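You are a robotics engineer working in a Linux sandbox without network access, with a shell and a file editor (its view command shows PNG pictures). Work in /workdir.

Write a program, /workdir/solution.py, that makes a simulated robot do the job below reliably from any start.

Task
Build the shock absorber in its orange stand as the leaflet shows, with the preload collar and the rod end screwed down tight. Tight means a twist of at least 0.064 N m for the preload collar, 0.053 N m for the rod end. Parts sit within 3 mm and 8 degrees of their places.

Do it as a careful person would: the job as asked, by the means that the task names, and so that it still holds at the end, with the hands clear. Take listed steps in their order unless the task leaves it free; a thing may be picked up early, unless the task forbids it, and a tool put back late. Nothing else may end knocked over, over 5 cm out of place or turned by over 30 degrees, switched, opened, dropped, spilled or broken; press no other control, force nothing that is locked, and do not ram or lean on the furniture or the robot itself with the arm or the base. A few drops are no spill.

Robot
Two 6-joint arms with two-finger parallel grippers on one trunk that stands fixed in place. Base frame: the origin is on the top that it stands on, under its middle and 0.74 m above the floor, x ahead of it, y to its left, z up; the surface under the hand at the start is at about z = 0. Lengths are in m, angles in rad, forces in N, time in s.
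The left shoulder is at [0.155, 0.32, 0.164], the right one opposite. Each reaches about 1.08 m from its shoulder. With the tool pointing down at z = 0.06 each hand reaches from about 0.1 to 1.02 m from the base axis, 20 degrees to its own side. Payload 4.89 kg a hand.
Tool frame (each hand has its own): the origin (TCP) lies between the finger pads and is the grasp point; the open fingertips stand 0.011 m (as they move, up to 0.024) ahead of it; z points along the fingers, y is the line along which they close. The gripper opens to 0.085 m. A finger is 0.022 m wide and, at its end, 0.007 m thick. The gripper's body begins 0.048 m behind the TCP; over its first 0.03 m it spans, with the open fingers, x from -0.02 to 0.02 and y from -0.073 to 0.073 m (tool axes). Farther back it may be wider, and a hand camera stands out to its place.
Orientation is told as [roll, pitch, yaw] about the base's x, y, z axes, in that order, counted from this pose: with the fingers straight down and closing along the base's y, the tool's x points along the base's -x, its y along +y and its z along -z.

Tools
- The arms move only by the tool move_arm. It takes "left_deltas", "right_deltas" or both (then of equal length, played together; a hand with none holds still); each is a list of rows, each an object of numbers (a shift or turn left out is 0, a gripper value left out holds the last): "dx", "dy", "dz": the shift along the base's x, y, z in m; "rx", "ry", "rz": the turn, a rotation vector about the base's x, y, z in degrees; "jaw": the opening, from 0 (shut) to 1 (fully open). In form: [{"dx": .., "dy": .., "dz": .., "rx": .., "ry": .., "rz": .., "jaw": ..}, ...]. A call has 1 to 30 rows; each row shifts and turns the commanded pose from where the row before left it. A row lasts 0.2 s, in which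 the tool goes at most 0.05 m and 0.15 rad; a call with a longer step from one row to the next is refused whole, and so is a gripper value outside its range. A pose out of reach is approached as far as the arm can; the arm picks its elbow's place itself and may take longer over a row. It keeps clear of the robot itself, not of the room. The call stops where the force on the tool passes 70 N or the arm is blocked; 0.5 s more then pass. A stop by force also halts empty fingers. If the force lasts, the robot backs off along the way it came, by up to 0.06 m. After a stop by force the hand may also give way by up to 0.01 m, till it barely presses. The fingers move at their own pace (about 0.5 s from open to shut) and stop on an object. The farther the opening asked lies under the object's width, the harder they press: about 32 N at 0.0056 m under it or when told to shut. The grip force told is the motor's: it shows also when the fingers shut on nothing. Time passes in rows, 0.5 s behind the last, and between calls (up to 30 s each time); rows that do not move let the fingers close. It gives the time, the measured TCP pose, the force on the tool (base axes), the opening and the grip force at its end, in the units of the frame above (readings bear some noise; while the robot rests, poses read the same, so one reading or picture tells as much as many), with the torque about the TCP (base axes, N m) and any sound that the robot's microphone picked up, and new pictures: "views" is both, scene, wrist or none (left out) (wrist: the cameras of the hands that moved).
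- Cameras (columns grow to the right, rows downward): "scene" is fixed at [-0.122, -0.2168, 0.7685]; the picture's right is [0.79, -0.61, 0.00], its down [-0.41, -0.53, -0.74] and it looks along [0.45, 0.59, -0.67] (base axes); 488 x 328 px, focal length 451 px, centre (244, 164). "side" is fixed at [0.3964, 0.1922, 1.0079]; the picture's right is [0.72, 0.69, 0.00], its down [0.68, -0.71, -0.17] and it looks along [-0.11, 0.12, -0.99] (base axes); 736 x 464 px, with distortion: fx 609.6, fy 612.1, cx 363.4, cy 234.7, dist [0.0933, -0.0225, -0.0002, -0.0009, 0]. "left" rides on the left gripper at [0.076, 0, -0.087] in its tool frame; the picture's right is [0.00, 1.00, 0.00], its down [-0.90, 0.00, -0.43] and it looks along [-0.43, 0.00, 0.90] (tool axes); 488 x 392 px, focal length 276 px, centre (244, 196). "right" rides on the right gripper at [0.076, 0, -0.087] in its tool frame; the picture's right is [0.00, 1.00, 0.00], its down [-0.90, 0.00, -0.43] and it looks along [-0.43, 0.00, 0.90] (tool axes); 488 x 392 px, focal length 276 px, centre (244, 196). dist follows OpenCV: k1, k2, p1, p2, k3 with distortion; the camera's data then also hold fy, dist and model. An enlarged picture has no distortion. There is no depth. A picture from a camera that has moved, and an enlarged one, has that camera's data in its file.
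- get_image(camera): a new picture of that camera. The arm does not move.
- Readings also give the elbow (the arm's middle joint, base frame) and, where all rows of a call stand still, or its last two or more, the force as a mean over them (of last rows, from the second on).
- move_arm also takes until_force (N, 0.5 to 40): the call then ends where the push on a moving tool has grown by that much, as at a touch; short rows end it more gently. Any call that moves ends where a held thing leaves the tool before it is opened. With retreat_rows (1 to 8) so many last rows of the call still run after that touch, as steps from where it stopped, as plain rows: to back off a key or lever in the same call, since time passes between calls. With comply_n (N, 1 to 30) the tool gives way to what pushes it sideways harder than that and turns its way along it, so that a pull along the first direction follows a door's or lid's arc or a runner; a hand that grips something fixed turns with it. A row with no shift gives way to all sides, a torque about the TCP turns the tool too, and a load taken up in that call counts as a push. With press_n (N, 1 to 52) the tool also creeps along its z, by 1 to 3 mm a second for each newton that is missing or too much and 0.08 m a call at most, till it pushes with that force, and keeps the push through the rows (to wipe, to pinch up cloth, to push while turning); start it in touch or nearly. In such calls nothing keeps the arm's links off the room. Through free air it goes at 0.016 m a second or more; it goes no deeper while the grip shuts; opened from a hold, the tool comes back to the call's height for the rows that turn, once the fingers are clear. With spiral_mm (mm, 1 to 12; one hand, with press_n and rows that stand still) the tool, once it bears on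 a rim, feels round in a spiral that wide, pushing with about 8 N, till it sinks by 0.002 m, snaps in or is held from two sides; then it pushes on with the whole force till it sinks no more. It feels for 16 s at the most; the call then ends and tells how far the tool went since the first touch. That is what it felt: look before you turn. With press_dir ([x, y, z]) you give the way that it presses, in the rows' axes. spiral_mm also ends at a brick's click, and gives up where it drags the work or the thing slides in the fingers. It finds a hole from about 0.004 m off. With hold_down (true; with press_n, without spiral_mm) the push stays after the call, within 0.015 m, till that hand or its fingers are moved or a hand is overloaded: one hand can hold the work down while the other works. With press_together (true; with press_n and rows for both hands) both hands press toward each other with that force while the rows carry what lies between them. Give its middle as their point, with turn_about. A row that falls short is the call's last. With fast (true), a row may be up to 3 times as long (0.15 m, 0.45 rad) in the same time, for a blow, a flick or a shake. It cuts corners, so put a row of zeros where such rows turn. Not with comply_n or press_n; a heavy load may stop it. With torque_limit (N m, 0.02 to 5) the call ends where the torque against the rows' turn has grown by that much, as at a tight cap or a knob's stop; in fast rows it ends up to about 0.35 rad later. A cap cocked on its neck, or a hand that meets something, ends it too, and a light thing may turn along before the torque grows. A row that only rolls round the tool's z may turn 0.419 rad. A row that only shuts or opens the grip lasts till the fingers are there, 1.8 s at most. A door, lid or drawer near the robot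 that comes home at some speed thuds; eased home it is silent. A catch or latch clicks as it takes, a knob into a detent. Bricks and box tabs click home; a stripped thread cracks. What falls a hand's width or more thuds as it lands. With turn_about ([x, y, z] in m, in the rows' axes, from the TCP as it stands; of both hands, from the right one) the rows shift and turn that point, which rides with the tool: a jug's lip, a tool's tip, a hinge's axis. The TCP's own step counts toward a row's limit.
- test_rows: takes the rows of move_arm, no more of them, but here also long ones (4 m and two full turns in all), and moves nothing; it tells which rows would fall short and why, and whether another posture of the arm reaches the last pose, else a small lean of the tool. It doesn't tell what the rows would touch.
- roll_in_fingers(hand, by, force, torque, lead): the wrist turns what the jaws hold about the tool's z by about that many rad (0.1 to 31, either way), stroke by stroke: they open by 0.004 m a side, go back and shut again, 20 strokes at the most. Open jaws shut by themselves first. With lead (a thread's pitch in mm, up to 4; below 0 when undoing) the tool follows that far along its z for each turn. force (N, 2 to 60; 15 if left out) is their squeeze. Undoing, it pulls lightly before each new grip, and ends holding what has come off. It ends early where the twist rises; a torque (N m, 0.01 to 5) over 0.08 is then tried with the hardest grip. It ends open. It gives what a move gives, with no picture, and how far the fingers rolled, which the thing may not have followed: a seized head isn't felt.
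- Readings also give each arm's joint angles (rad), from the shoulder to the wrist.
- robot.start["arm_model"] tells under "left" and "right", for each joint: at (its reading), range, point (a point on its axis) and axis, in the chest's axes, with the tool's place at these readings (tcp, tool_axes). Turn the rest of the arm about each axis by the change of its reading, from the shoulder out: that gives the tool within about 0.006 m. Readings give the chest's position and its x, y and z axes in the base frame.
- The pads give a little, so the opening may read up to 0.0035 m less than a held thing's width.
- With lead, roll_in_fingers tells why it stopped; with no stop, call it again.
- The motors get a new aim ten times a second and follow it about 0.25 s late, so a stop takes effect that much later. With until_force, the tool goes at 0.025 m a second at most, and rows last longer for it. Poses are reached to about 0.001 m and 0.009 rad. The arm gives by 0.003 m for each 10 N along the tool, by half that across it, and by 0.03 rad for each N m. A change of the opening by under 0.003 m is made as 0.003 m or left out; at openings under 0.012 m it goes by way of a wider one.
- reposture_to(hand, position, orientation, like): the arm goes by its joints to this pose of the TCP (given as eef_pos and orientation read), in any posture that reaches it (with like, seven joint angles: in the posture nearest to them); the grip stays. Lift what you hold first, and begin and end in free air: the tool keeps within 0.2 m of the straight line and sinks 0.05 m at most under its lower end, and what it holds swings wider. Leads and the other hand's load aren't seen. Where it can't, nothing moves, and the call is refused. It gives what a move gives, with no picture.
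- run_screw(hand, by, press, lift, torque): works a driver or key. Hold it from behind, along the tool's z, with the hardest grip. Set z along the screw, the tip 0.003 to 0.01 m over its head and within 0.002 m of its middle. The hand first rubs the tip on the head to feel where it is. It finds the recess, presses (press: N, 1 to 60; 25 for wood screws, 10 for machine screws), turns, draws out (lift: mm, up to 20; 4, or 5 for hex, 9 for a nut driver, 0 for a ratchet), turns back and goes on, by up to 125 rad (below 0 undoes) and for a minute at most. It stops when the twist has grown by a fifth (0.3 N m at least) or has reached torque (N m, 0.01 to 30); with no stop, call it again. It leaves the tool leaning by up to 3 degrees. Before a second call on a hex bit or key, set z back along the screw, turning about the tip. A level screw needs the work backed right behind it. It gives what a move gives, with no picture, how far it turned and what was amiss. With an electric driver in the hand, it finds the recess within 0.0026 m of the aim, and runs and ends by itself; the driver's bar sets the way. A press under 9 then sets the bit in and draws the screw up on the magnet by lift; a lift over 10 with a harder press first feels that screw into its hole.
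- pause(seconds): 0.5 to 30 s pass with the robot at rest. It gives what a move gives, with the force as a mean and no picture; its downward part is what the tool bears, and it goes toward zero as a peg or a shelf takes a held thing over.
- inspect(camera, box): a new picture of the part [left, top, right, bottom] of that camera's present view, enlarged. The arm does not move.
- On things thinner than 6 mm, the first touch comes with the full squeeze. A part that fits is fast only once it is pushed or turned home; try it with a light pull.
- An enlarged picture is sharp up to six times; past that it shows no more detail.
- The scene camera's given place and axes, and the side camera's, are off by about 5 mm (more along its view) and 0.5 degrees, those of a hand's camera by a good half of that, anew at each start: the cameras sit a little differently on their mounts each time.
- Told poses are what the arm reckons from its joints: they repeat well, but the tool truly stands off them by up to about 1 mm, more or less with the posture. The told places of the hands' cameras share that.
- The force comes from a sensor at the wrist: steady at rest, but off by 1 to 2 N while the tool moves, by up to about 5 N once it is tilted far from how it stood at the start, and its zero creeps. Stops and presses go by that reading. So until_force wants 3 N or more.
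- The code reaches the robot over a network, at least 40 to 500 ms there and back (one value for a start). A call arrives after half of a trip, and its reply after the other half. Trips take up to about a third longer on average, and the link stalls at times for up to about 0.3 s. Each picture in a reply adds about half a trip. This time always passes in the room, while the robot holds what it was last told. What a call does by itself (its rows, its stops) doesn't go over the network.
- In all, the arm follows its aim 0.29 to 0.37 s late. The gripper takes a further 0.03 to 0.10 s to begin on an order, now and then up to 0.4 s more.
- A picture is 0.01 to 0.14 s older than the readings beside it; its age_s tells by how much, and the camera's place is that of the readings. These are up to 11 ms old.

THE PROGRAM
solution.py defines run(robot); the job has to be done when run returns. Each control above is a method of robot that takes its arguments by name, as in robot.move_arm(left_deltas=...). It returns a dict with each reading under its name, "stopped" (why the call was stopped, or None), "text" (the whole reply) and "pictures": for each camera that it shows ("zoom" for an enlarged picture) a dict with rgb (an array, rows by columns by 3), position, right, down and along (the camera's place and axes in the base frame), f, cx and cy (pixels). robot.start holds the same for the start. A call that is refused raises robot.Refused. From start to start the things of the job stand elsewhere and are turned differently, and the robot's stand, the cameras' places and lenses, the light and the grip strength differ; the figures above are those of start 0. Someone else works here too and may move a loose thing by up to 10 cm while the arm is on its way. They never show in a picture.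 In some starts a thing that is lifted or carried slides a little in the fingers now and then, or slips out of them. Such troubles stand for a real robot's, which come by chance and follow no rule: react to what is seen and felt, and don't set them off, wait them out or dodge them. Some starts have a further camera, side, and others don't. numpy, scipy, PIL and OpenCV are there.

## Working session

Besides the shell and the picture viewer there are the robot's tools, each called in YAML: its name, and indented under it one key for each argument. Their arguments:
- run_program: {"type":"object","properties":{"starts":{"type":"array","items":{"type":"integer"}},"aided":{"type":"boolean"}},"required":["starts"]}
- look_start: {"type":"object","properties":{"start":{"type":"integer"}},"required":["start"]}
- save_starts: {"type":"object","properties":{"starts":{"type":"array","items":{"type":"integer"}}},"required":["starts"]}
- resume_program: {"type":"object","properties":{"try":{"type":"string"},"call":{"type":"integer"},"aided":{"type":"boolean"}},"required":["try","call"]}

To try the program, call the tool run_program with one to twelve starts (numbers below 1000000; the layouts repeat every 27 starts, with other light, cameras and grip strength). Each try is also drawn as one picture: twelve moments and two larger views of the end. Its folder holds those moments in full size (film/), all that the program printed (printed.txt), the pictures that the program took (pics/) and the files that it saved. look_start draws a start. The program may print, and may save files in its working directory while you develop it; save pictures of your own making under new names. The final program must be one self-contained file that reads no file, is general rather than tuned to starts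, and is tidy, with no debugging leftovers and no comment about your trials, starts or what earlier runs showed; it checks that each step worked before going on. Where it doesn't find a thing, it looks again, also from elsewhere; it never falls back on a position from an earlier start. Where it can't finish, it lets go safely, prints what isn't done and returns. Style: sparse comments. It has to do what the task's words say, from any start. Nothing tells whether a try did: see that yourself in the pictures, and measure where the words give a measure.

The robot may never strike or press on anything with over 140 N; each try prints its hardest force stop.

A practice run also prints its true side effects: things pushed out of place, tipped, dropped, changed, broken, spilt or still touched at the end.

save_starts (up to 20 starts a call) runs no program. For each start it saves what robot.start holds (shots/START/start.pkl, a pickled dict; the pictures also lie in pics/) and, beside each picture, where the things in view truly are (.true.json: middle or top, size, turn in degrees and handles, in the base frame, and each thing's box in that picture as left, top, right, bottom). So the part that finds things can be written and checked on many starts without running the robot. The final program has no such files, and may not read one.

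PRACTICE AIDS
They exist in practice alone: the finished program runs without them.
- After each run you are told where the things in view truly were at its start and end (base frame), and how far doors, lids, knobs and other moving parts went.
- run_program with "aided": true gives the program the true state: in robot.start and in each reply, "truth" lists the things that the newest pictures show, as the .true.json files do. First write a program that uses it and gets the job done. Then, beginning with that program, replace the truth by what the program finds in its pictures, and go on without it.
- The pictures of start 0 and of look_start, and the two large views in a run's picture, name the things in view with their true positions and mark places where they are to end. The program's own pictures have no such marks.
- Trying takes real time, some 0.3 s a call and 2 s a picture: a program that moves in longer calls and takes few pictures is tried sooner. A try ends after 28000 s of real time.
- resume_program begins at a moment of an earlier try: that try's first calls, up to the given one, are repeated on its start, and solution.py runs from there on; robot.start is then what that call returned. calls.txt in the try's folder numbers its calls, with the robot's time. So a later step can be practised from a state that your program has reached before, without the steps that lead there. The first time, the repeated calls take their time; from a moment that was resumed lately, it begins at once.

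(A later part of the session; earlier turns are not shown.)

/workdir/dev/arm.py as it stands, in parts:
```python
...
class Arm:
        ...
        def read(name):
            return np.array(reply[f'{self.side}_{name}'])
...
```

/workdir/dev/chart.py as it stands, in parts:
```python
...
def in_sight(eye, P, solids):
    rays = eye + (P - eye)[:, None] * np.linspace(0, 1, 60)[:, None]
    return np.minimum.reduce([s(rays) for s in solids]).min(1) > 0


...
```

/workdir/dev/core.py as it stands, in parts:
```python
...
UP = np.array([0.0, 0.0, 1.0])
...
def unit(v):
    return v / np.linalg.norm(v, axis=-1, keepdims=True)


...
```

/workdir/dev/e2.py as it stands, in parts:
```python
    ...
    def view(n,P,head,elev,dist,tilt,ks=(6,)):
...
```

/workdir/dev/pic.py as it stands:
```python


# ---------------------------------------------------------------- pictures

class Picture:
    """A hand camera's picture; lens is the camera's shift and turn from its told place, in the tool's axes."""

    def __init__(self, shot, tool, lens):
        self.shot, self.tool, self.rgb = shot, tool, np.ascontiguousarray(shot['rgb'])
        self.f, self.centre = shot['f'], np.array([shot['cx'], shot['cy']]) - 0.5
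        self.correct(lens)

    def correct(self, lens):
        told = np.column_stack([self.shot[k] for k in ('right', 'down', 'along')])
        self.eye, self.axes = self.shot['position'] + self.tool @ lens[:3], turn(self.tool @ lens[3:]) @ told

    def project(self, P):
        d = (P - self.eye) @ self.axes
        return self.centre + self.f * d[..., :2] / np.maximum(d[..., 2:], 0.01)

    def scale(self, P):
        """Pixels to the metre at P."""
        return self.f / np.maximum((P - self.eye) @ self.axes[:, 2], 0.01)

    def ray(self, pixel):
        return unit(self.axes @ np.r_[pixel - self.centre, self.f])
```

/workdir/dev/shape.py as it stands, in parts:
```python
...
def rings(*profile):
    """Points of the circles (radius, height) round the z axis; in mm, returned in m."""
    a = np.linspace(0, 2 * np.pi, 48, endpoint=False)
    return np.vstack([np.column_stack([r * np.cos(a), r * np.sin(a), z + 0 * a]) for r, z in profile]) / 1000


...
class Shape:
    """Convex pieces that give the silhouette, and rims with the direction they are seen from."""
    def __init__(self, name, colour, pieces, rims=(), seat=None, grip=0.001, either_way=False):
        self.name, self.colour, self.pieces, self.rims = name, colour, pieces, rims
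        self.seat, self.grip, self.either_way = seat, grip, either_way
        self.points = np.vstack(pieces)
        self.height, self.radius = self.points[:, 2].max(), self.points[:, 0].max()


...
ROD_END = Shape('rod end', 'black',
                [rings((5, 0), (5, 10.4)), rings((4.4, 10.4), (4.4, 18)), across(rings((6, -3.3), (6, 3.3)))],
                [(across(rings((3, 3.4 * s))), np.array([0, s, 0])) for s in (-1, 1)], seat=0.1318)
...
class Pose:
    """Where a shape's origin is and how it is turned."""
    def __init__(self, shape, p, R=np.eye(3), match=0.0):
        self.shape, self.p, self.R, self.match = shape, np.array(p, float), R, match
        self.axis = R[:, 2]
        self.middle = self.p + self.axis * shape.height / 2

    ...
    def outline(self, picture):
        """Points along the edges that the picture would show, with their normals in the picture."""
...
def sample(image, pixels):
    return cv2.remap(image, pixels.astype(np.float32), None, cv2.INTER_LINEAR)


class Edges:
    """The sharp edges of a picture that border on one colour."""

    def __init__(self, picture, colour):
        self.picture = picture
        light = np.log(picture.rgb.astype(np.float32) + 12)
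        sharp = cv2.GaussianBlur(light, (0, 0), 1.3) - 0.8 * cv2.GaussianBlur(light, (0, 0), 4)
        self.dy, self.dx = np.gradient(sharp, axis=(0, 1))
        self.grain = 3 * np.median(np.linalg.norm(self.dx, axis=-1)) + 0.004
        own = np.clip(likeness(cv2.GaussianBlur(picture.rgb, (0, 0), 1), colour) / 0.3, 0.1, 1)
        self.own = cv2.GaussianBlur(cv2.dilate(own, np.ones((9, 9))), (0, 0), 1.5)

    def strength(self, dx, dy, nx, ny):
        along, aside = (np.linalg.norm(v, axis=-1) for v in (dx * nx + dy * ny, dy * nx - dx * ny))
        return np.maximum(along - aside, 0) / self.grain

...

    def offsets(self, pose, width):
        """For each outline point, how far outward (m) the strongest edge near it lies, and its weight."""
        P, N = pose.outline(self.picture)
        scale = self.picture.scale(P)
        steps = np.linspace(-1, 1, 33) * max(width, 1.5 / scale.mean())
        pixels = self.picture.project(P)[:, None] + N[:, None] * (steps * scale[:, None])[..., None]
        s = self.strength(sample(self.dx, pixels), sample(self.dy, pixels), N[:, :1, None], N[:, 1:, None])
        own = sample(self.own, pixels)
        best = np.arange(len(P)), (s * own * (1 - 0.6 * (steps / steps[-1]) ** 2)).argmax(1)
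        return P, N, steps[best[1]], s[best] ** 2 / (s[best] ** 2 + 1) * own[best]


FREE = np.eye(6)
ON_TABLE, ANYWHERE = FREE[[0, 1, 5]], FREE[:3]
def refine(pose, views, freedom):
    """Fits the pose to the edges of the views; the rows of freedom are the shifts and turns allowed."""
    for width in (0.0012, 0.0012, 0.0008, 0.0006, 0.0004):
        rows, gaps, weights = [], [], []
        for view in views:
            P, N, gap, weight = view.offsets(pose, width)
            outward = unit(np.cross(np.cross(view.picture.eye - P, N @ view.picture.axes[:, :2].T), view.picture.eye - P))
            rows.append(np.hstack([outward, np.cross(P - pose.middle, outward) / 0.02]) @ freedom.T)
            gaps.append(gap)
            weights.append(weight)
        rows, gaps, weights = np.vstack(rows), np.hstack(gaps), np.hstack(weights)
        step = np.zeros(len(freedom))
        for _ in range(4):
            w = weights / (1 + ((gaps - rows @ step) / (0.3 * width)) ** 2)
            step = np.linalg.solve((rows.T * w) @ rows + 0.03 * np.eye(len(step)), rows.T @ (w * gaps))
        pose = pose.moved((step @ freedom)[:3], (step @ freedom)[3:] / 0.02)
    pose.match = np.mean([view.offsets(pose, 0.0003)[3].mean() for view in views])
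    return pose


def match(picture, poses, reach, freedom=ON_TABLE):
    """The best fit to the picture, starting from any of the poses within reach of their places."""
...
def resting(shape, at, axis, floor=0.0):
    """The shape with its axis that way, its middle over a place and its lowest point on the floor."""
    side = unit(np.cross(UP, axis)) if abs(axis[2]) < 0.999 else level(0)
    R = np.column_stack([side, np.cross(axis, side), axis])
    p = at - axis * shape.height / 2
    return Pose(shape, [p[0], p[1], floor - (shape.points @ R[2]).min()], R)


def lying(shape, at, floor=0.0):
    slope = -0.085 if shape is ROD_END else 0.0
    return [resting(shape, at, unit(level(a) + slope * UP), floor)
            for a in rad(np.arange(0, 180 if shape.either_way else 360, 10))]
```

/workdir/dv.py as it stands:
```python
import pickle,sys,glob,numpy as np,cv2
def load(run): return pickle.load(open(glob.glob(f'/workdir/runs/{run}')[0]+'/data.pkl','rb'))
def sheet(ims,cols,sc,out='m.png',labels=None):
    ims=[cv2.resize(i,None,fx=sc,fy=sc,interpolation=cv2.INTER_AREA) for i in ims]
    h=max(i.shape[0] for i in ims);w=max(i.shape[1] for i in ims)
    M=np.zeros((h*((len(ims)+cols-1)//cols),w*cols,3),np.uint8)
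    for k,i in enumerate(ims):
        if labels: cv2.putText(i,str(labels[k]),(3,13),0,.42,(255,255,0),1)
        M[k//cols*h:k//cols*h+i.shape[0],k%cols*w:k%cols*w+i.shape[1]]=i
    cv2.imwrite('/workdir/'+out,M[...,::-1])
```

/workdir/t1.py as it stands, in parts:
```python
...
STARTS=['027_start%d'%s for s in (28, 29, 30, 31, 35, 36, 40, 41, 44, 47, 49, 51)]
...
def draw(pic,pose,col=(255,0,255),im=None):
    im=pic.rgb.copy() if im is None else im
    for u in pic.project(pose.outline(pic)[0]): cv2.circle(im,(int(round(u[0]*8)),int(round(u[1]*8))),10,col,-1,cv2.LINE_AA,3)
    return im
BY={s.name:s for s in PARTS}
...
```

```bash
cd /workdir && sed -n '/^def run/,$p' runs/014_start18/solution.py; grep -n "" runs/014_start18/printed.txt | cut -c1-200 | sed -n 1,45p; python3 - <<'E'
from dv import *
import glob
fs=sorted(glob.glob('runs/013_start18/*_over.png'))+sorted(glob.glob('runs/016_start18/r_*.png'))[:7]+sorted(glob.glob('runs/014_start18/*_done.png'))+['runs/014_start18/seats_end.png']
print(fs)
sheet([cv2.imread(f)[...,::-1] for f in fs],5,.62,labels=[f.split('/')[-1] for f in fs])
E
```

```text
def run(robot):
    L,Rr=Arm(robot,'left'),Arm(robot,'right')
    Rr.follow(Space('right',.085,base_solids(),body_solids('left',L.q)).path(Rr.q,Q_PARK))
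    name='preload collar'
    held,tag=pick2(L,Rr,name)
    lower(L,name,held,(.09,.05,.04))
    z=.044
    for k in range(9):
        swing(L,S,rad(-180),dz=-.0005 if z>.0401 else 0); z=max(z-.0005,.04); rep(L,name,held,'turn')
        L.jaw(.038); rep(L,name,held,'open')
        swing(L,S,rad(180),step=.14); L.line(S+[0,0,z]-L.cR@held)
        if k<8: L.jaw(.022)
    L.line(L.cp+[0,0,.11]); rep(L,name,held,'up'); save(tag+'_done',L.zoom(S+[0,0,.09],5))
    for name,zs in (('short spring',(.09,.06,.04)),('spring coupler',(.09,.07,.055)),('bump stop',(.13,.12,.1,.085)),('long spring',(.11,.08,.06)),('spring seat',(.13,.12,.105))):
        print(name)
        held,tag=pick2(L,Rr,name)
        lower(L,name,held,zs)
        save(tag+'_end',L.zoom(L.p+L.R@held,4))
        L.jaw(2*SZ[name][0]+.01); rep(L,name,held,'open')
        L.line(S+[0,0,.15]-L.cR@held); rep(L,name,held,'up'); save(tag+'_done',L.zoom(S+[0,0,.09],5))
1:preload collar seen [ 0.281 -0.256  0.   ] 0 t 9.8
2:grip   at [ 0.2812 -0.2562 -0.0012] cmd -0.0007 h -130 F [ 0.2 -0.4 -0.8] Mz -0.01 w 0.0296 | ([0.281, -0.257, 0.007], 66.0, 1, [0.0, 0.013]) body ([0.3, -0.13, 0.075], -90.0, 0) 
3:over   at [ 0.2997 -0.13    0.1402] cmd 0.1400 h -130 F [ 0.2 -0.1 -0.8] Mz -0.04 w 0.0296 | ([0.3, -0.13, 0.148], 66.0, 1, [0.141, 0.154]) body ([0.3, -0.13, 0.075], -90.0, 0) 
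4:0.090  at [ 0.3004 -0.1302  0.0903] cmd 0.0900 h -130 F [ 0.2 -0.4 -0.8] Mz -0.06 w 0.0296 | ([0.3, -0.131, 0.098], 63.0, 0, [0.092, 0.104]) body ([0.3, -0.13, 0.075], -90.0, 0) 
5:0.050  at [ 0.3001 -0.1303  0.0506] cmd 0.0500 h -130 F [ 0.3 -0.1 -1.3] Mz -0.07 w 0.0296 | ([0.3, -0.131, 0.058], 63.0, 0, [0.052, 0.064]) body ([0.3, -0.13, 0.075], -90.0, 0) 
6:0.040! at [ 0.3002 -0.1298  0.0431] cmd 0.0431 h -130 F [-0.1 -0.4 -0.3] Mz -0.04 w 0.0296 | ([0.3, -0.131, 0.051], 63.0, 1, [0.044, 0.057]) body ([0.3, -0.131, 0.075], -90.0, 1) 
7:turn   at [ 0.299  -0.1307  0.0427] cmd 0.0426 h 50 F [-2.7 -1.1 -0.6] Mz 0.04 w 0.0296 | ([0.301, -0.13, 0.05], -117.0, 1, [0.044, 0.057]) body ([0.301, -0.129, 0.075], -90.0, 1) 
8:open   at [ 0.2998 -0.1301  0.0425] cmd 0.0426 h 50 F [ 0.4  0.6 -0.1] Mz 0.03 w 0.0389 | ([0.3, -0.13, 0.05], -117.0, 0, [0.044, 0.056]) body ([0.3, -0.13, 0.075], -90.0, 0) 
9:turn   at [ 0.2993 -0.1303  0.0433] cmd 0.0430 h 50 F [-1.6 -0.4  0.4] Mz 0.13 w 0.0296 | ([0.3, -0.13, 0.05], 63.0, 0, [0.043, 0.056]) body ([0.3, -0.13, 0.075], -92.0, 0) 
10:open   at [ 0.2993 -0.1303  0.0433] cmd 0.0430 h 50 F [ 1.4 -0.2 -0.1] Mz 0.14 w 0.0389 | ([0.3, -0.13, 0.05], 63.0, 0, [0.043, 0.056]) body ([0.3, -0.13, 0.075], -92.0, 0) 
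11:turn   at [ 0.2993 -0.1303  0.0427] cmd 0.0425 h 50 F [-0.6 -0.   0.2] Mz 0.10 w 0.0296 | ([0.3, -0.13, 0.049], -117.0, 0, [0.043, 0.055]) body ([0.3, -0.13, 0.075], -91.0, 0) 
12:open   at [ 0.2999 -0.1296  0.0427] cmd 0.0425 h 50 F [0.4 0.  0. ] Mz 0.08 w 0.0389 | ([0.3, -0.13, 0.049], -117.0, 0, [0.043, 0.055]) body ([0.3, -0.13, 0.075], -91.0, 0) 
13:turn   at [ 0.299  -0.1301  0.0423] cmd 0.0420 h 50 F [0.8 1.  0.2] Mz 0.01 w 0.0296 | ([0.3, -0.13, 0.049], 63.0, 0, [0.042, 0.055]) body ([0.3, -0.13, 0.075], -92.0, 0) 
14:open   at [ 0.2998 -0.1295  0.0423] cmd 0.0420 h 50 F [0.4 1.4 0.4] Mz -0.00 w 0.0389 | ([0.3, -0.13, 0.049], 63.0, 0, [0.042, 0.055]) body ([0.3, -0.13, 0.075], -92.0, 0) 
15:turn   at [ 0.2992 -0.1304  0.0415] cmd 0.0415 h 50 F [-0.   0.8 -0.1] Mz 0.09 w 0.0296 | ([0.3, -0.13, 0.048], -117.0, 0, [0.042, 0.055]) body ([0.301, -0.13, 0.075], -91.0, 0) 
16:open   at [ 0.3    -0.13    0.0414] cmd 0.0415 h 50 F [ 0.8  0.3 -0.2] Mz 0.08 w 0.0389 | ([0.3, -0.13, 0.048], -117.0, 0, [0.042, 0.054]) body ([0.3, -0.13, 0.075], -91.0, 0) 
17:turn   at [ 0.2994 -0.1299  0.0415] cmd 0.0410 h 50 F [-1.5 -0.4  0.6] Mz 0.05 w 0.0296 | ([0.3, -0.13, 0.048], 63.0, 0, [0.041, 0.054]) body ([0.3, -0.13, 0.075], -92.0, 0) 
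18:open   at [ 0.2994 -0.1299  0.0414] cmd 0.0410 h 50 F [0.9 0.5 0.4] Mz 0.05 w 0.0389 | ([0.3, -0.13, 0.048], 63.0, 0, [0.041, 0.054]) body ([0.3, -0.13, 0.075], -92.0, 0) 
19:turn   at [ 0.2994 -0.1301  0.0412] cmd 0.0405 h 50 F [-1.6 -0.5 -0.3] Mz 0.07 w 0.0296 | ([0.3, -0.13, 0.047], -116.0, 1, [0.041, 0.054]) body ([0.3, -0.13, 0.075], -90.0, 1) 
20:open   at [ 0.2994 -0.1301  0.0412] cmd 0.0405 h 50 F [ 0.6  0.2 -0.2] Mz 0.05 w 0.0389 | ([0.3, -0.13, 0.047], -116.0, 0, [0.041, 0.053]) body ([0.3, -0.13, 0.075], -90.0, 0) 
21:turn   at [ 0.2991 -0.1302  0.0401] cmd 0.0400 h 50 F [-1.7 -0.7  0.3] Mz 0.15 w 0.0296 | ([0.3, -0.13, 0.047], 63.0, 0, [0.04, 0.053]) body ([0.3, -0.13, 0.075], -93.0, 0) 
22:open   at [ 0.299  -0.1302  0.04  ] cmd 0.0400 h 50 F [0.8 0.3 0. ] Mz 0.06 w 0.0389 | ([0.3, -0.13, 0.047], 64.0, 0, [0.04, 0.053]) body ([0.3, -0.13, 0.075], -92.0, 0) 
23:turn   at [ 0.2996 -0.1298  0.04  ] cmd 0.0400 h 50 F [-0.2  0.8 -0.1] Mz 0.17 w 0.0296 | ([0.3, -0.13, 0.047], 59.0, 0, [0.041, 0.053]) body ([0.3, -0.13, 0.075], -93.0, 0) 
24:open   at [ 0.2999 -0.13    0.0404] cmd 0.0400 h 50 F [1.  1.  0.3] Mz 0.04 w 0.0389 | ([0.3, -0.13, 0.047], 61.0, 0, [0.04, 0.053]) body ([0.3, -0.13, 0.075], -91.0, 0) 
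25:up     at [ 0.2996 -0.13    0.1499] cmd 0.1500 h -130 F [ 0.7 -0.2 -1.4] Mz -0.11 w 0.0389 | ([0.3, -0.13, 0.047], 61.0, 0, [0.04, 0.053]) body ([0.3, -0.13, 0.075], -91.0, 0) 
26:short spring
27:short spring seen [0.194 0.008 0.   ] 0 t 201.3
28:grip   at [0.194 0.008 0.   ] cmd -0.0000 h -130 F [ 0.6 -0.1 -1.3] Mz -0.13 w 0.0263 | ([0.194, 0.008, 0.009], 167.0, 1, [0.0, 0.018]) body ([0.3, -0.13, 0.075], -91.0, 0) 
29:over   at [ 0.2998 -0.1302  0.1402] cmd 0.1400 h -130 F [ 0.3 -0.2 -1.2] Mz -0.05 w 0.0263 | ([0.3, -0.131, 0.149], 167.0, 1, [0.14, 0.159]) body ([0.3, -0.13, 0.075], -91.0, 0) 
30:0.090  at [ 0.3002 -0.1304  0.0898] cmd 0.0900 h -130 F [ 0.7 -0.3 -1.5] Mz -0.09 w 0.0263 | ([0.301, -0.131, 0.099], 167.0, 1, [0.09, 0.108]) body ([0.3, -0.13, 0.075], -91.0, 0) 
31:0.060  at [ 0.3003 -0.1303  0.0605] cmd 0.0600 h -130 F [ 1.3 -0.1 -1. ] Mz -0.12 w 0.0263 | ([0.301, -0.131, 0.07], 167.0, 1, [0.06, 0.079]) body ([0.3, -0.13, 0.075], -91.0, 0) 
32:0.040! at [ 0.2995 -0.1304  0.0494] cmd 0.0492 h -130 F [ 0.5 -0.2 -0.7] Mz -0.10 w 0.0263 | ([0.3, -0.131, 0.059], 167.0, 1, [0.049, 0.068]) body ([0.3, -0.13, 0.075], -91.0, 0) 
33:open   at [ 0.2996 -0.1304  0.0493] cmd 0.0492 h -130 F [ 0.4 -0.4 -1. ] Mz -0.08 w 0.0366 | ([0.3, -0.131, 0.058], 167.0, 0, [0.049, 0.067]) body ([0.3, -0.13, 0.075], -91.0, 0) 
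34:up     at [ 0.2995 -0.1305  0.1502] cmd 0.1500 h -130 F [ 1.  -0.7 -1.4] Mz -0.15 w 0.0366 | ([0.3, -0.131, 0.058], 167.0, 0, [0.049, 0.067]) body ([0.3, -0.13, 0.075], -91.0, 0) 
35:spring coupler
36:spring coupler seen [ 0.198  -0.14    0.0005] 0 t 239.1
37:grip   at [ 0.198  -0.14   -0.0001] cmd 0.0001 h -110 F [ 1.4  0.3 -0.6] Mz -0.16 w 0.0278 | ([0.198, -0.14, 0.007], -76.0, 0, [0.0, 0.013]) body ([0.3, -0.13, 0.075], -91.0, 0) 
38:over   at [ 0.2997 -0.1301  0.14  ] cmd 0.1400 h -130 F [ 0.7 -0.4 -1.1] Mz -0.11 w 0.0278 | ([0.3, -0.129, 0.148], -96.0, 0, [0.141, 0.155]) body ([0.3, -0.13, 0.075], -91.0, 0) 
39:0.090  at [ 0.2999 -0.1306  0.0896] cmd 0.0900 h -130 F [ 0.5 -0.5 -0.7] Mz -0.12 w 0.0278 | ([0.301, -0.129, 0.097], -96.0, 0, [0.091, 0.104]) body ([0.3, -0.13, 0.075], -91.0, 0) 
40:0.070  at [ 0.2997 -0.1303  0.0702] cmd 0.0700 h -130 F [ 0.9 -0.5 -1. ] Mz -0.11 w 0.0278 | ([0.3, -0.129, 0.078], -96.0, 0, [0.071, 0.085]) body ([0.3, -0.13, 0.075], -91.0, 0) 
41:0.055! at [ 0.2997 -0.1307  0.0626] cmd 0.0625 h -130 F [ 1.5 -0.8 -0.5] Mz -0.16 w 0.0278 | ([0.3, -0.13, 0.07], -96.0, 0, [0.064, 0.077]) body ([0.3, -0.13, 0.075], -91.0, 0) 
42:open   at [ 0.2997 -0.1307  0.0626] cmd 0.0625 h -130 F [ 1.5 -0.8 -0.9] Mz -0.15 w 0.0381 | ([0.3, -0.13, 0.07], -96.0, 0, [0.064, 0.077]) body ([0.3, -0.13, 0.075], -91.0, 0) 
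43:up     at [ 0.3003 -0.1299  0.1502] cmd 0.1500 h -130 F [ 1.   0.1 -1.5] Mz -0.09 w 0.0381 | ([0.3, -0.13, 0.07], -96.0, 0, [0.064, 0.077]) body ([0.3, -0.13, 0.075], -91.0, 0) 
44:bump stop
45:bump stop seen [0.33   0.047  0.0005] 0 t 275.2
['runs/013_start18/collarp_over.png', 'runs/013_start18/couplers_over.png', 'runs/013_start18/seats_over.png', 'runs/013_start18/springl_over.png', 'runs/013_start18/springs_over.png', 'runs/013_start18/stopb_over.png', 'runs/016_start18/r_away.png', 'runs/016_start18/r_away2.png', 'runs/016_start18/r_held.png', 'runs/016_start18/r_low.png', 'runs/016_start18/r_on.png', 'runs/016_start18/r_open.png', 'runs/016_start18/r_over.png', 'runs/014_start18/collarp_done.png', 'runs/014_start18/couplers_done.png', 'runs/014_start18/seats_done.png', 'runs/014_start18/springl_done.png', 'runs/014_start18/springs_done.png', 'runs/014_start18/stopb_done.png', 'runs/014_start18/seats_end.png']
```

View /workdir/m.png

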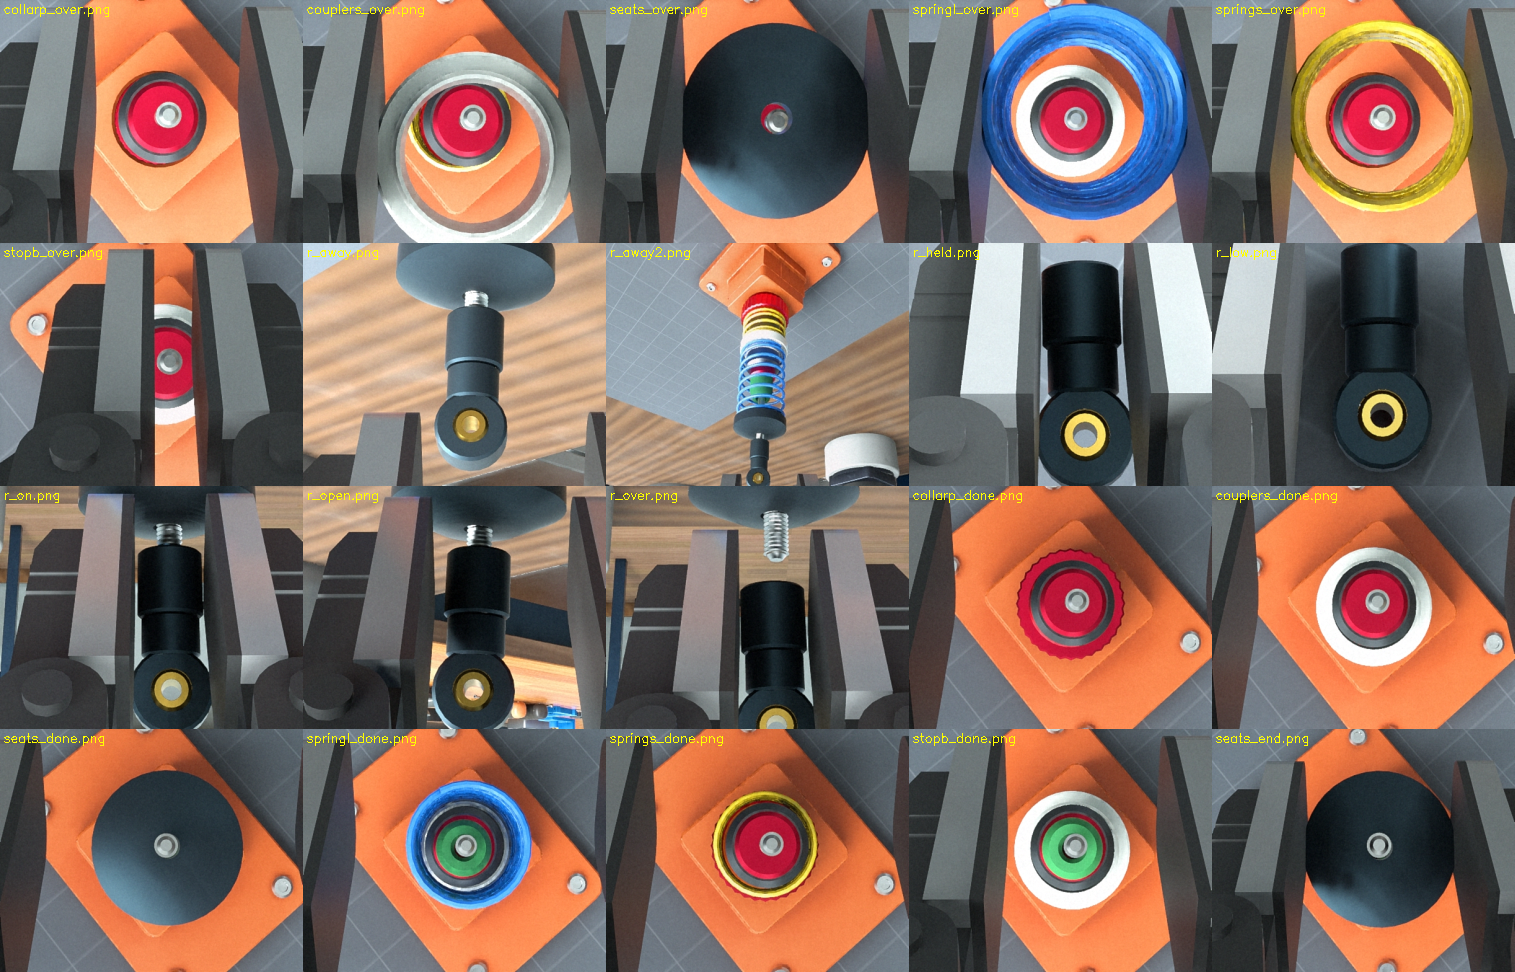

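```bash
cd /workdir && df -h . | tail -1; du -sh runs; ls runs/027_start28 runs/027_start28/pics | head -20; cat runs/027_start28/pics/*010*json | head -30; head -c 600 runs/027_start28/calls.txt; cat t2.py
```

```text
/dev/vda        252G  2.2G   79G   3% /
710M	runs
runs/027_start28:
calls.txt
data.pkl
film
film.png
pics
printed.txt
solution.py

runs/027_start28/pics:
000_left.json
000_left.png
000_right.json
000_right.png
000_scene.json
000_scene.png
000_side.json
000_side.png
005_right.json
005_right.png
1 6.8 s move_arm
2 8.6 s move_arm
3 10.5 s move_arm
4 10.6 s get_image
5 10.8 s inspect
6 12.8 s move_arm
7 12.9 s get_image
8 15.3 s move_arm
9 15.4 s get_image
10 18.2 s move_arm
11 18.3 s get_image
12 24.7 s move_arm
13 24.8 s get_image
14 27.4 s move_arm
15 27.5 s inspect
16 27.6 s inspect
17 30.9 s move_arm
18 31.0 s inspect
19 33.6 s move_arm
20 33.7 s inspect
21 38.2 s move_arm
22 38.3 s inspect
23 41.0 s move_arm
24 41.0 s inspect
25 48.0 s move_arm
26 50.5 s move_arm
27 50.6 s inspect
28 54.4 s move_arm
29 54.5 s inspect
30 58.7 s move_arm
31 58.8 s inspect
32 61.7 s move_arm
33 61.8 from t1 import *
for r in STARTS+['026_start0','026_start5']:
    D=load(r)
    try: T,S,(a,b)=true_world(D)
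    except KeyError: continue
    if r[:3]=='026': continue
    C=[chart(d,[post(S,.017,.092),post(S,.005,.137)]) for d in D if d['tag']=='survey']
    P=np.vstack([c.paper_edge() for c in C]); d=P-S; P=P[(d[:,0]>.05)&(d[:,0]<.35)&(abs(d[:,1])<.46)]
    f=leaflet_foot(P)
    c=chart(D[0],[])
    print(r[9:],len(P),f and ((f[0]-b)[:2].round(3),(f[1]-a)[:2].round(3)),[((m-S)[:2].round(3),round(l,3),round(w,3)) for m,y,l,w in c.patches('orange')])cat: 'runs/027_start28/pics/*010*json': No such file or directory
```

```bash
cd /workdir && python3 - <<'E'
import re
s=open('dev/shape.py').read()
old=s[s.index("    def offsets(self, pose, width):"):s.index("FREE = np.eye(6)")]
new='''    def profiles(self, pose, width):
        """The outline's points and normals, steps outward from them (m), and the edges met at each step."""
        P, N = pose.outline(self.picture)
        if self.hiding:
            clear = in_sight(self.picture.eye, P, self.hiding)
            P, N = (P[clear], N[clear]) if clear.mean() > 0.2 else (P, N)
        scale = self.picture.scale(P)
        steps = np.linspace(-1, 1, 33) * max(width, 1.5 / scale.mean())
        pixels = self.picture.project(P)[:, None] + N[:, None] * (steps * scale[:, None])[..., None]
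        s = self.strength(sample(self.dx, pixels), sample(self.dy, pixels), N[:, :1, None], N[:, 1:, None])
        return P, N, steps, s, sample(self.own, pixels)

    def offsets(self, pose, width):
        """For each outline point, how far outward the strongest edge near it lies, and its weight."""
        P, N, steps, s, own = self.profiles(pose, width)
        best = np.arange(len(P)), (s * own * (1 - 0.6 * (steps / steps[-1]) ** 2)).argmax(1)
        return P, N, steps[best[1]], s[best] ** 2 / (s[best] ** 2 + 1) * own[best]

    def support(self, pose):
        """The share of the outline that lies right on an edge."""
        _, _, steps, s, own = self.profiles(pose, 0.001)
        ridge = s == ndimage.maximum_filter1d(s, 7, axis=1)
        firm = s * s / (s * s + 1 + 0.05 * s.max(1, keepdims=True) ** 2)
        return (ridge * firm * own * np.exp(-(steps / 0.0004) ** 2)).max(1).mean()


'''
s=s.replace(old,new)
s=s.replace("    def __init__(self, picture, colour):\n        self.picture = picture","    def __init__(self, picture, colour, hiding=()):\n        self.picture, self.hiding = picture, hiding")
s=s.replace("pose.match = np.mean([view.offsets(pose, 0.0003)[3].mean() for view in views])","pose.match = np.mean([view.support(pose) for view in views])")
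open('dev/shape.py','w').write(s)
E
cat > t3.py <<'E'
from t1 import *
import time
res={}; ims=[];lab=[]
def m2(pic,v):
    p=match(pic,v,.015); return refine(p,[Edges(pic,p.shape.colour)],np.vstack([ON_TABLE,.15*FREE[2]]))
for r in STARTS:
    D=load(r)
    for d in D:
        t=d['tag'].split(' ',1)
        if t[0] not in('oblique',): continue
        s=BY[t[1]]; pic=Picture(d['shot'],d['R'],np.zeros(6)); at=np.array(d['truth'][t[1]]['centre'])
        t0=time.time()
        H={'up':[resting(s,at,UP)],'down':[resting(s,at,-UP)],'lie':lying(s,at)}
        F={k:m2(pic,v) for k,v in H.items()}
        good=F['lie' if s is ROD_END else 'up']
        other=BY[{'spring seat':'rod end','rod end':'spring seat'}.get(t[1],'spring seat')]
        o=m2(pic,[resting(other,at,UP)]+lying(other,at)).match
        res.setdefault(d['tag'],[]).append([F[k].match for k in H]+[o])
        if t[1] in sys.argv[1:]: ims.append(draw(pic,good)[70:320,110:380]); lab.append('%.2f'%good.match)
for k,v in sorted(res.items()):
    print(k)
    for n,c in zip(['up','down','lie','other'],np.array(v).T): print('   %-6s'%n,' '.join('%.2f'%x for x in c))
if ims: sheet(ims,6,1,labels=lab)
E
python3 t3.py "spring seat" "preload collar"
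```

```text
oblique bump stop
   up     0.79 0.77 0.75 0.80 0.80 0.63 0.75 0.55 0.68 0.69 0.66 0.77
   down   0.54 0.54 0.54 0.55 0.59 0.42 0.52 0.47 0.50 0.49 0.51 0.56
   lie    0.49 0.52 0.55 0.46 0.52 0.54 0.53 0.44 0.40 0.40 0.40 0.51
   other  0.30 0.35 0.36 0.30 0.38 0.34 0.21 0.31 0.28 0.28 0.38 0.32
oblique long spring
   up     0.84 0.72 0.77 0.70 0.71 0.67 0.67 0.81 0.54 0.73 0.77 0.80
   down   0.83 0.71 0.80 0.71 0.70 0.66 0.66 0.80 0.54 0.74 0.72 0.80
   lie    0.46 0.38 0.45 0.44 0.41 0.41 0.43 0.39 0.42 0.42 0.44 0.43
   other  0.61 0.46 0.62 0.60 0.57 0.60 0.44 0.46 0.63 0.62 0.61 0.55
oblique preload collar
   up     0.68 0.67 0.74 0.59 0.84 0.78 0.77 0.70 0.68 0.65 0.65 0.76
   down   0.50 0.50 0.58 0.50 0.65 0.56 0.64 0.54 0.53 0.52 0.50 0.68
   lie    0.40 0.47 0.44 0.50 0.47 0.45 0.45 0.46 0.37 0.41 0.42 0.45
   other  0.56 0.46 0.50 0.49 0.48 0.47 0.45 0.48 0.58 0.53 0.61 0.48
oblique rod end
   up     0.34 0.40 0.45 0.37 0.32 0.23 0.27 0.30 0.38 0.27 0.35 0.35
   down   0.32 0.42 0.43 0.43 0.30 0.30 0.35 0.31 0.33 0.22 0.34 0.36
   lie    0.66 0.59 0.64 0.76 0.72 0.78 0.49 0.79 0.72 0.66 0.57 0.83
   other  0.36 0.36 0.39 0.32 0.38 0.32 0.29 0.32 0.35 0.28 0.34 0.35
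oblique short spring
   up     0.62 0.81 0.72 0.67 0.88 0.72 0.90 0.76 0.58 0.78 0.33 0.73
   down   0.61 0.80 0.72 0.67 0.88 0.71 0.90 0.77 0.56 0.77 0.33 0.74
   lie    0.59 0.52 0.52 0.56 0.61 0.60 0.57 0.65 0.55 0.55 0.36 0.54
   other  0.56 0.58 0.57 0.53 0.71 0.55 0.45 0.58 0.41 0.59 0.41 0.52
oblique spring coupler
   up     0.69 0.71 0.74 0.75 0.77 0.67 0.62 0.34 0.69 0.71 0.66 0.72
   down   0.69 0.71 0.75 0.76 0.78 0.68 0.63 0.33 0.70 0.70 0.65 0.71
   lie    0.51 0.60 0.61 0.58 0.58 0.63 0.54 0.34 0.49 0.57 0.48 0.46
   other  0.53 0.41 0.58 0.47 0.51 0.44 0.45 0.45 0.71 0.57 0.76 0.42
oblique spring seat
   up     0.77 0.77 0.56 0.78 0.67 0.49 0.49 0.46 0.84 0.65 0.84 0.48
   down   0.77 0.77 0.62 0.80 0.72 0.48 0.56 0.50 0.84 0.66 0.86 0.49
   lie    0.41 0.45 0.54 0.44 0.52 0.54 0.48 0.48 0.42 0.43 0.45 0.48
   other  0.30 0.30 0.27 0.33 0.30 0.34 0.29 0.29 0.33 0.35 0.27 0.34
```

View /workdir/m.png

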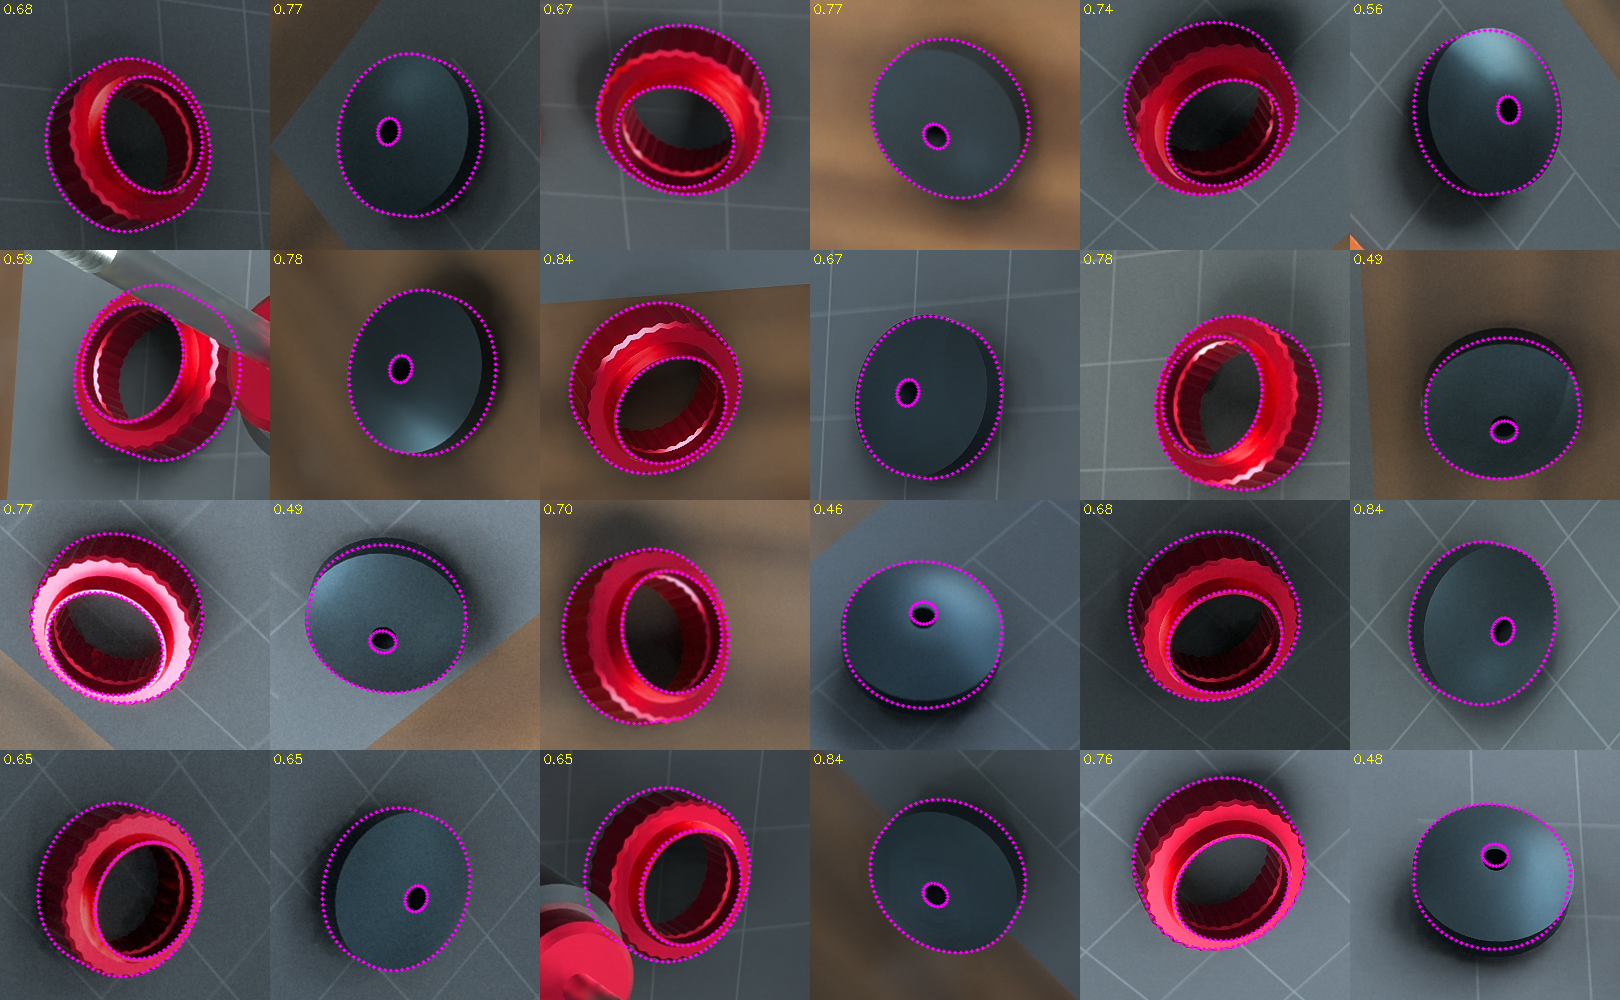

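```bash
cd /workdir && cat > t4.py <<'E'
from t1 import *
# scan single circles: support as a function of (r,z), relative to the top bore rim
def scan(name,anchor,rs,zs):
    s=BY[name]; tot=np.zeros((2,len(zs),len(rs)))
    for r in STARTS:
        for d in load(r):
            if d['tag']!='oblique '+name: continue
            pic=Picture(d['shot'],d['R'],np.zeros(6)); at=np.array(d['truth'][name]['centre'])
            E=Edges(pic,s.colour); p=match(pic,[resting(s,at,UP)],.015)
            best=max((refine(Pose(anchor,p.p+np.array([x,y,0])),[E],FREE[:2]) for x in(-.001,0,.001) for y in(-.001,0,.001)),key=lambda p:p.match)
            toward=unit((pic.eye-best.p)*[1,1,0])
            for i,z in enumerate(zs):
                for j,rr in enumerate(rs):
                    P0=rings((rr,z)); P=best.p+P0; u=pic.project(P); t=np.roll(u,-1,0)-np.roll(u,1,0); N=unit(t[:,::-1]*[1,-1])
                    S=E.strength(sample(E.dx,u[None])[0],sample(E.dy,u[None])[0],N[:,:1],N[:,1:]); S=S*S/(S*S+6)
                    near=P0@toward>0; tot[0,i,j]+=S[near].mean(); tot[1,i,j]+=S[~near].mean()
    return tot/12
ims=[]
for name,anchor in(('spring seat',[(2.3,12)]),('preload collar',[(10.4,12.5)]),('spring coupler',[(10.5,13)]),('bump stop',[(2.3,13)])):
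    A=Shape('a',BY[name].colour,[rings(*anchor)]); rs=np.arange(1,16,.1); zs=np.arange(-1,14.01,.2)
    t=scan(name,A,rs,zs)
    for k,side in enumerate(('near','far')):
        m=t[k]; pk=np.argwhere((m==ndimage.maximum_filter(m,5))&(m>.25)); print(name,side,[(round(rs[j],1),round(zs[i],1),round(m[i,j],2)) for i,j in sorted(pk.tolist(),key=lambda x:-m[x[0],x[1]])[:8]])
        ims.append(cv2.applyColorMap((cv2.resize(m[::-1],None,fx=2.5,fy=5)*255).astype(np.uint8),cv2.COLORMAP_INFERNO)[...,::-1].copy())
sheet(ims,4,1)
E
python3 t4.py | sed 's/np.float64//g'
```

```text
spring seat near [((2.1), (11.8), (0.99)), ((2.8), (11.6), (0.77)), ((1.4), (12.2), (0.7)), ((14.2), (8.0), (0.64)), ((13.8), (2.4), (0.49)), ((10.2), (1.6), (0.39)), ((12.0), (-0.6), (0.37)), ((9.2), (-0.0), (0.37))]
spring seat far [((2.2), (12.0), (0.97)), ((2.9), (12.2), (0.68)), ((14.2), (8.4), (0.64)), ((1.0), (7.6), (0.37))]
preload collar near [((10.3), (12.2), (0.89)), ((11.0), (9.0), (0.64)), ((11.5), (9.8), (0.63)), ((14.3), (8.2), (0.6)), ((5.7), (5.2), (0.53)), ((5.3), (4.6), (0.53)), ((9.2), (5.6), (0.53)), ((13.2), (6.2), (0.52))]
preload collar far [((10.2), (12.6), (0.9)), ((10.4), (9.2), (0.84)), ((10.0), (8.4), (0.77)), ((11.3), (8.0), (0.77)), ((8.3), (12.4), (0.75)), ((14.5), (8.8), (0.75)), ((11.1), (7.0), (0.72)), ((10.6), (14.0), (0.68))]
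spring coupler near [((10.6), (13.0), (0.85)), ((14.8), (4.4), (0.74)), ((14.0), (3.0), (0.71)), ((13.9), (2.4), (0.71)), ((8.2), (9.0), (0.67)), ((8.5), (9.6), (0.67)), ((14.6), (9.0), (0.63)), ((14.1), (8.0), (0.63))]
spring coupler far [((14.7), (8.4), (0.78)), ((14.4), (8.8), (0.77)), ((10.5), (12.6), (0.73)), ((13.6), (9.8), (0.73)), ((9.3), (1.0), (0.54)), ((11.0), (13.8), (0.53)), ((8.9), (1.8), (0.52)), ((7.8), (3.8), (0.5))]
bump stop near [((2.1), (12.8), (0.98)), ((4.9), (13.6), (0.78)), ((6.4), (0.8), (0.67)), ((2.7), (12.4), (0.65)), ((1.6), (13.4), (0.64)), ((1.8), (8.8), (0.45))]
bump stop far [((2.2), (13.0), (0.95)), ((5.1), (13.8), (0.82)), ((3.1), (13.8), (0.58)), ((6.5), (9.2), (0.43)), ((6.6), (6.8), (0.39)), ((1.0), (8.6), (0.39)), ((4.9), (11.2), (0.32)), ((1.0), (5.2), (0.31))]
```

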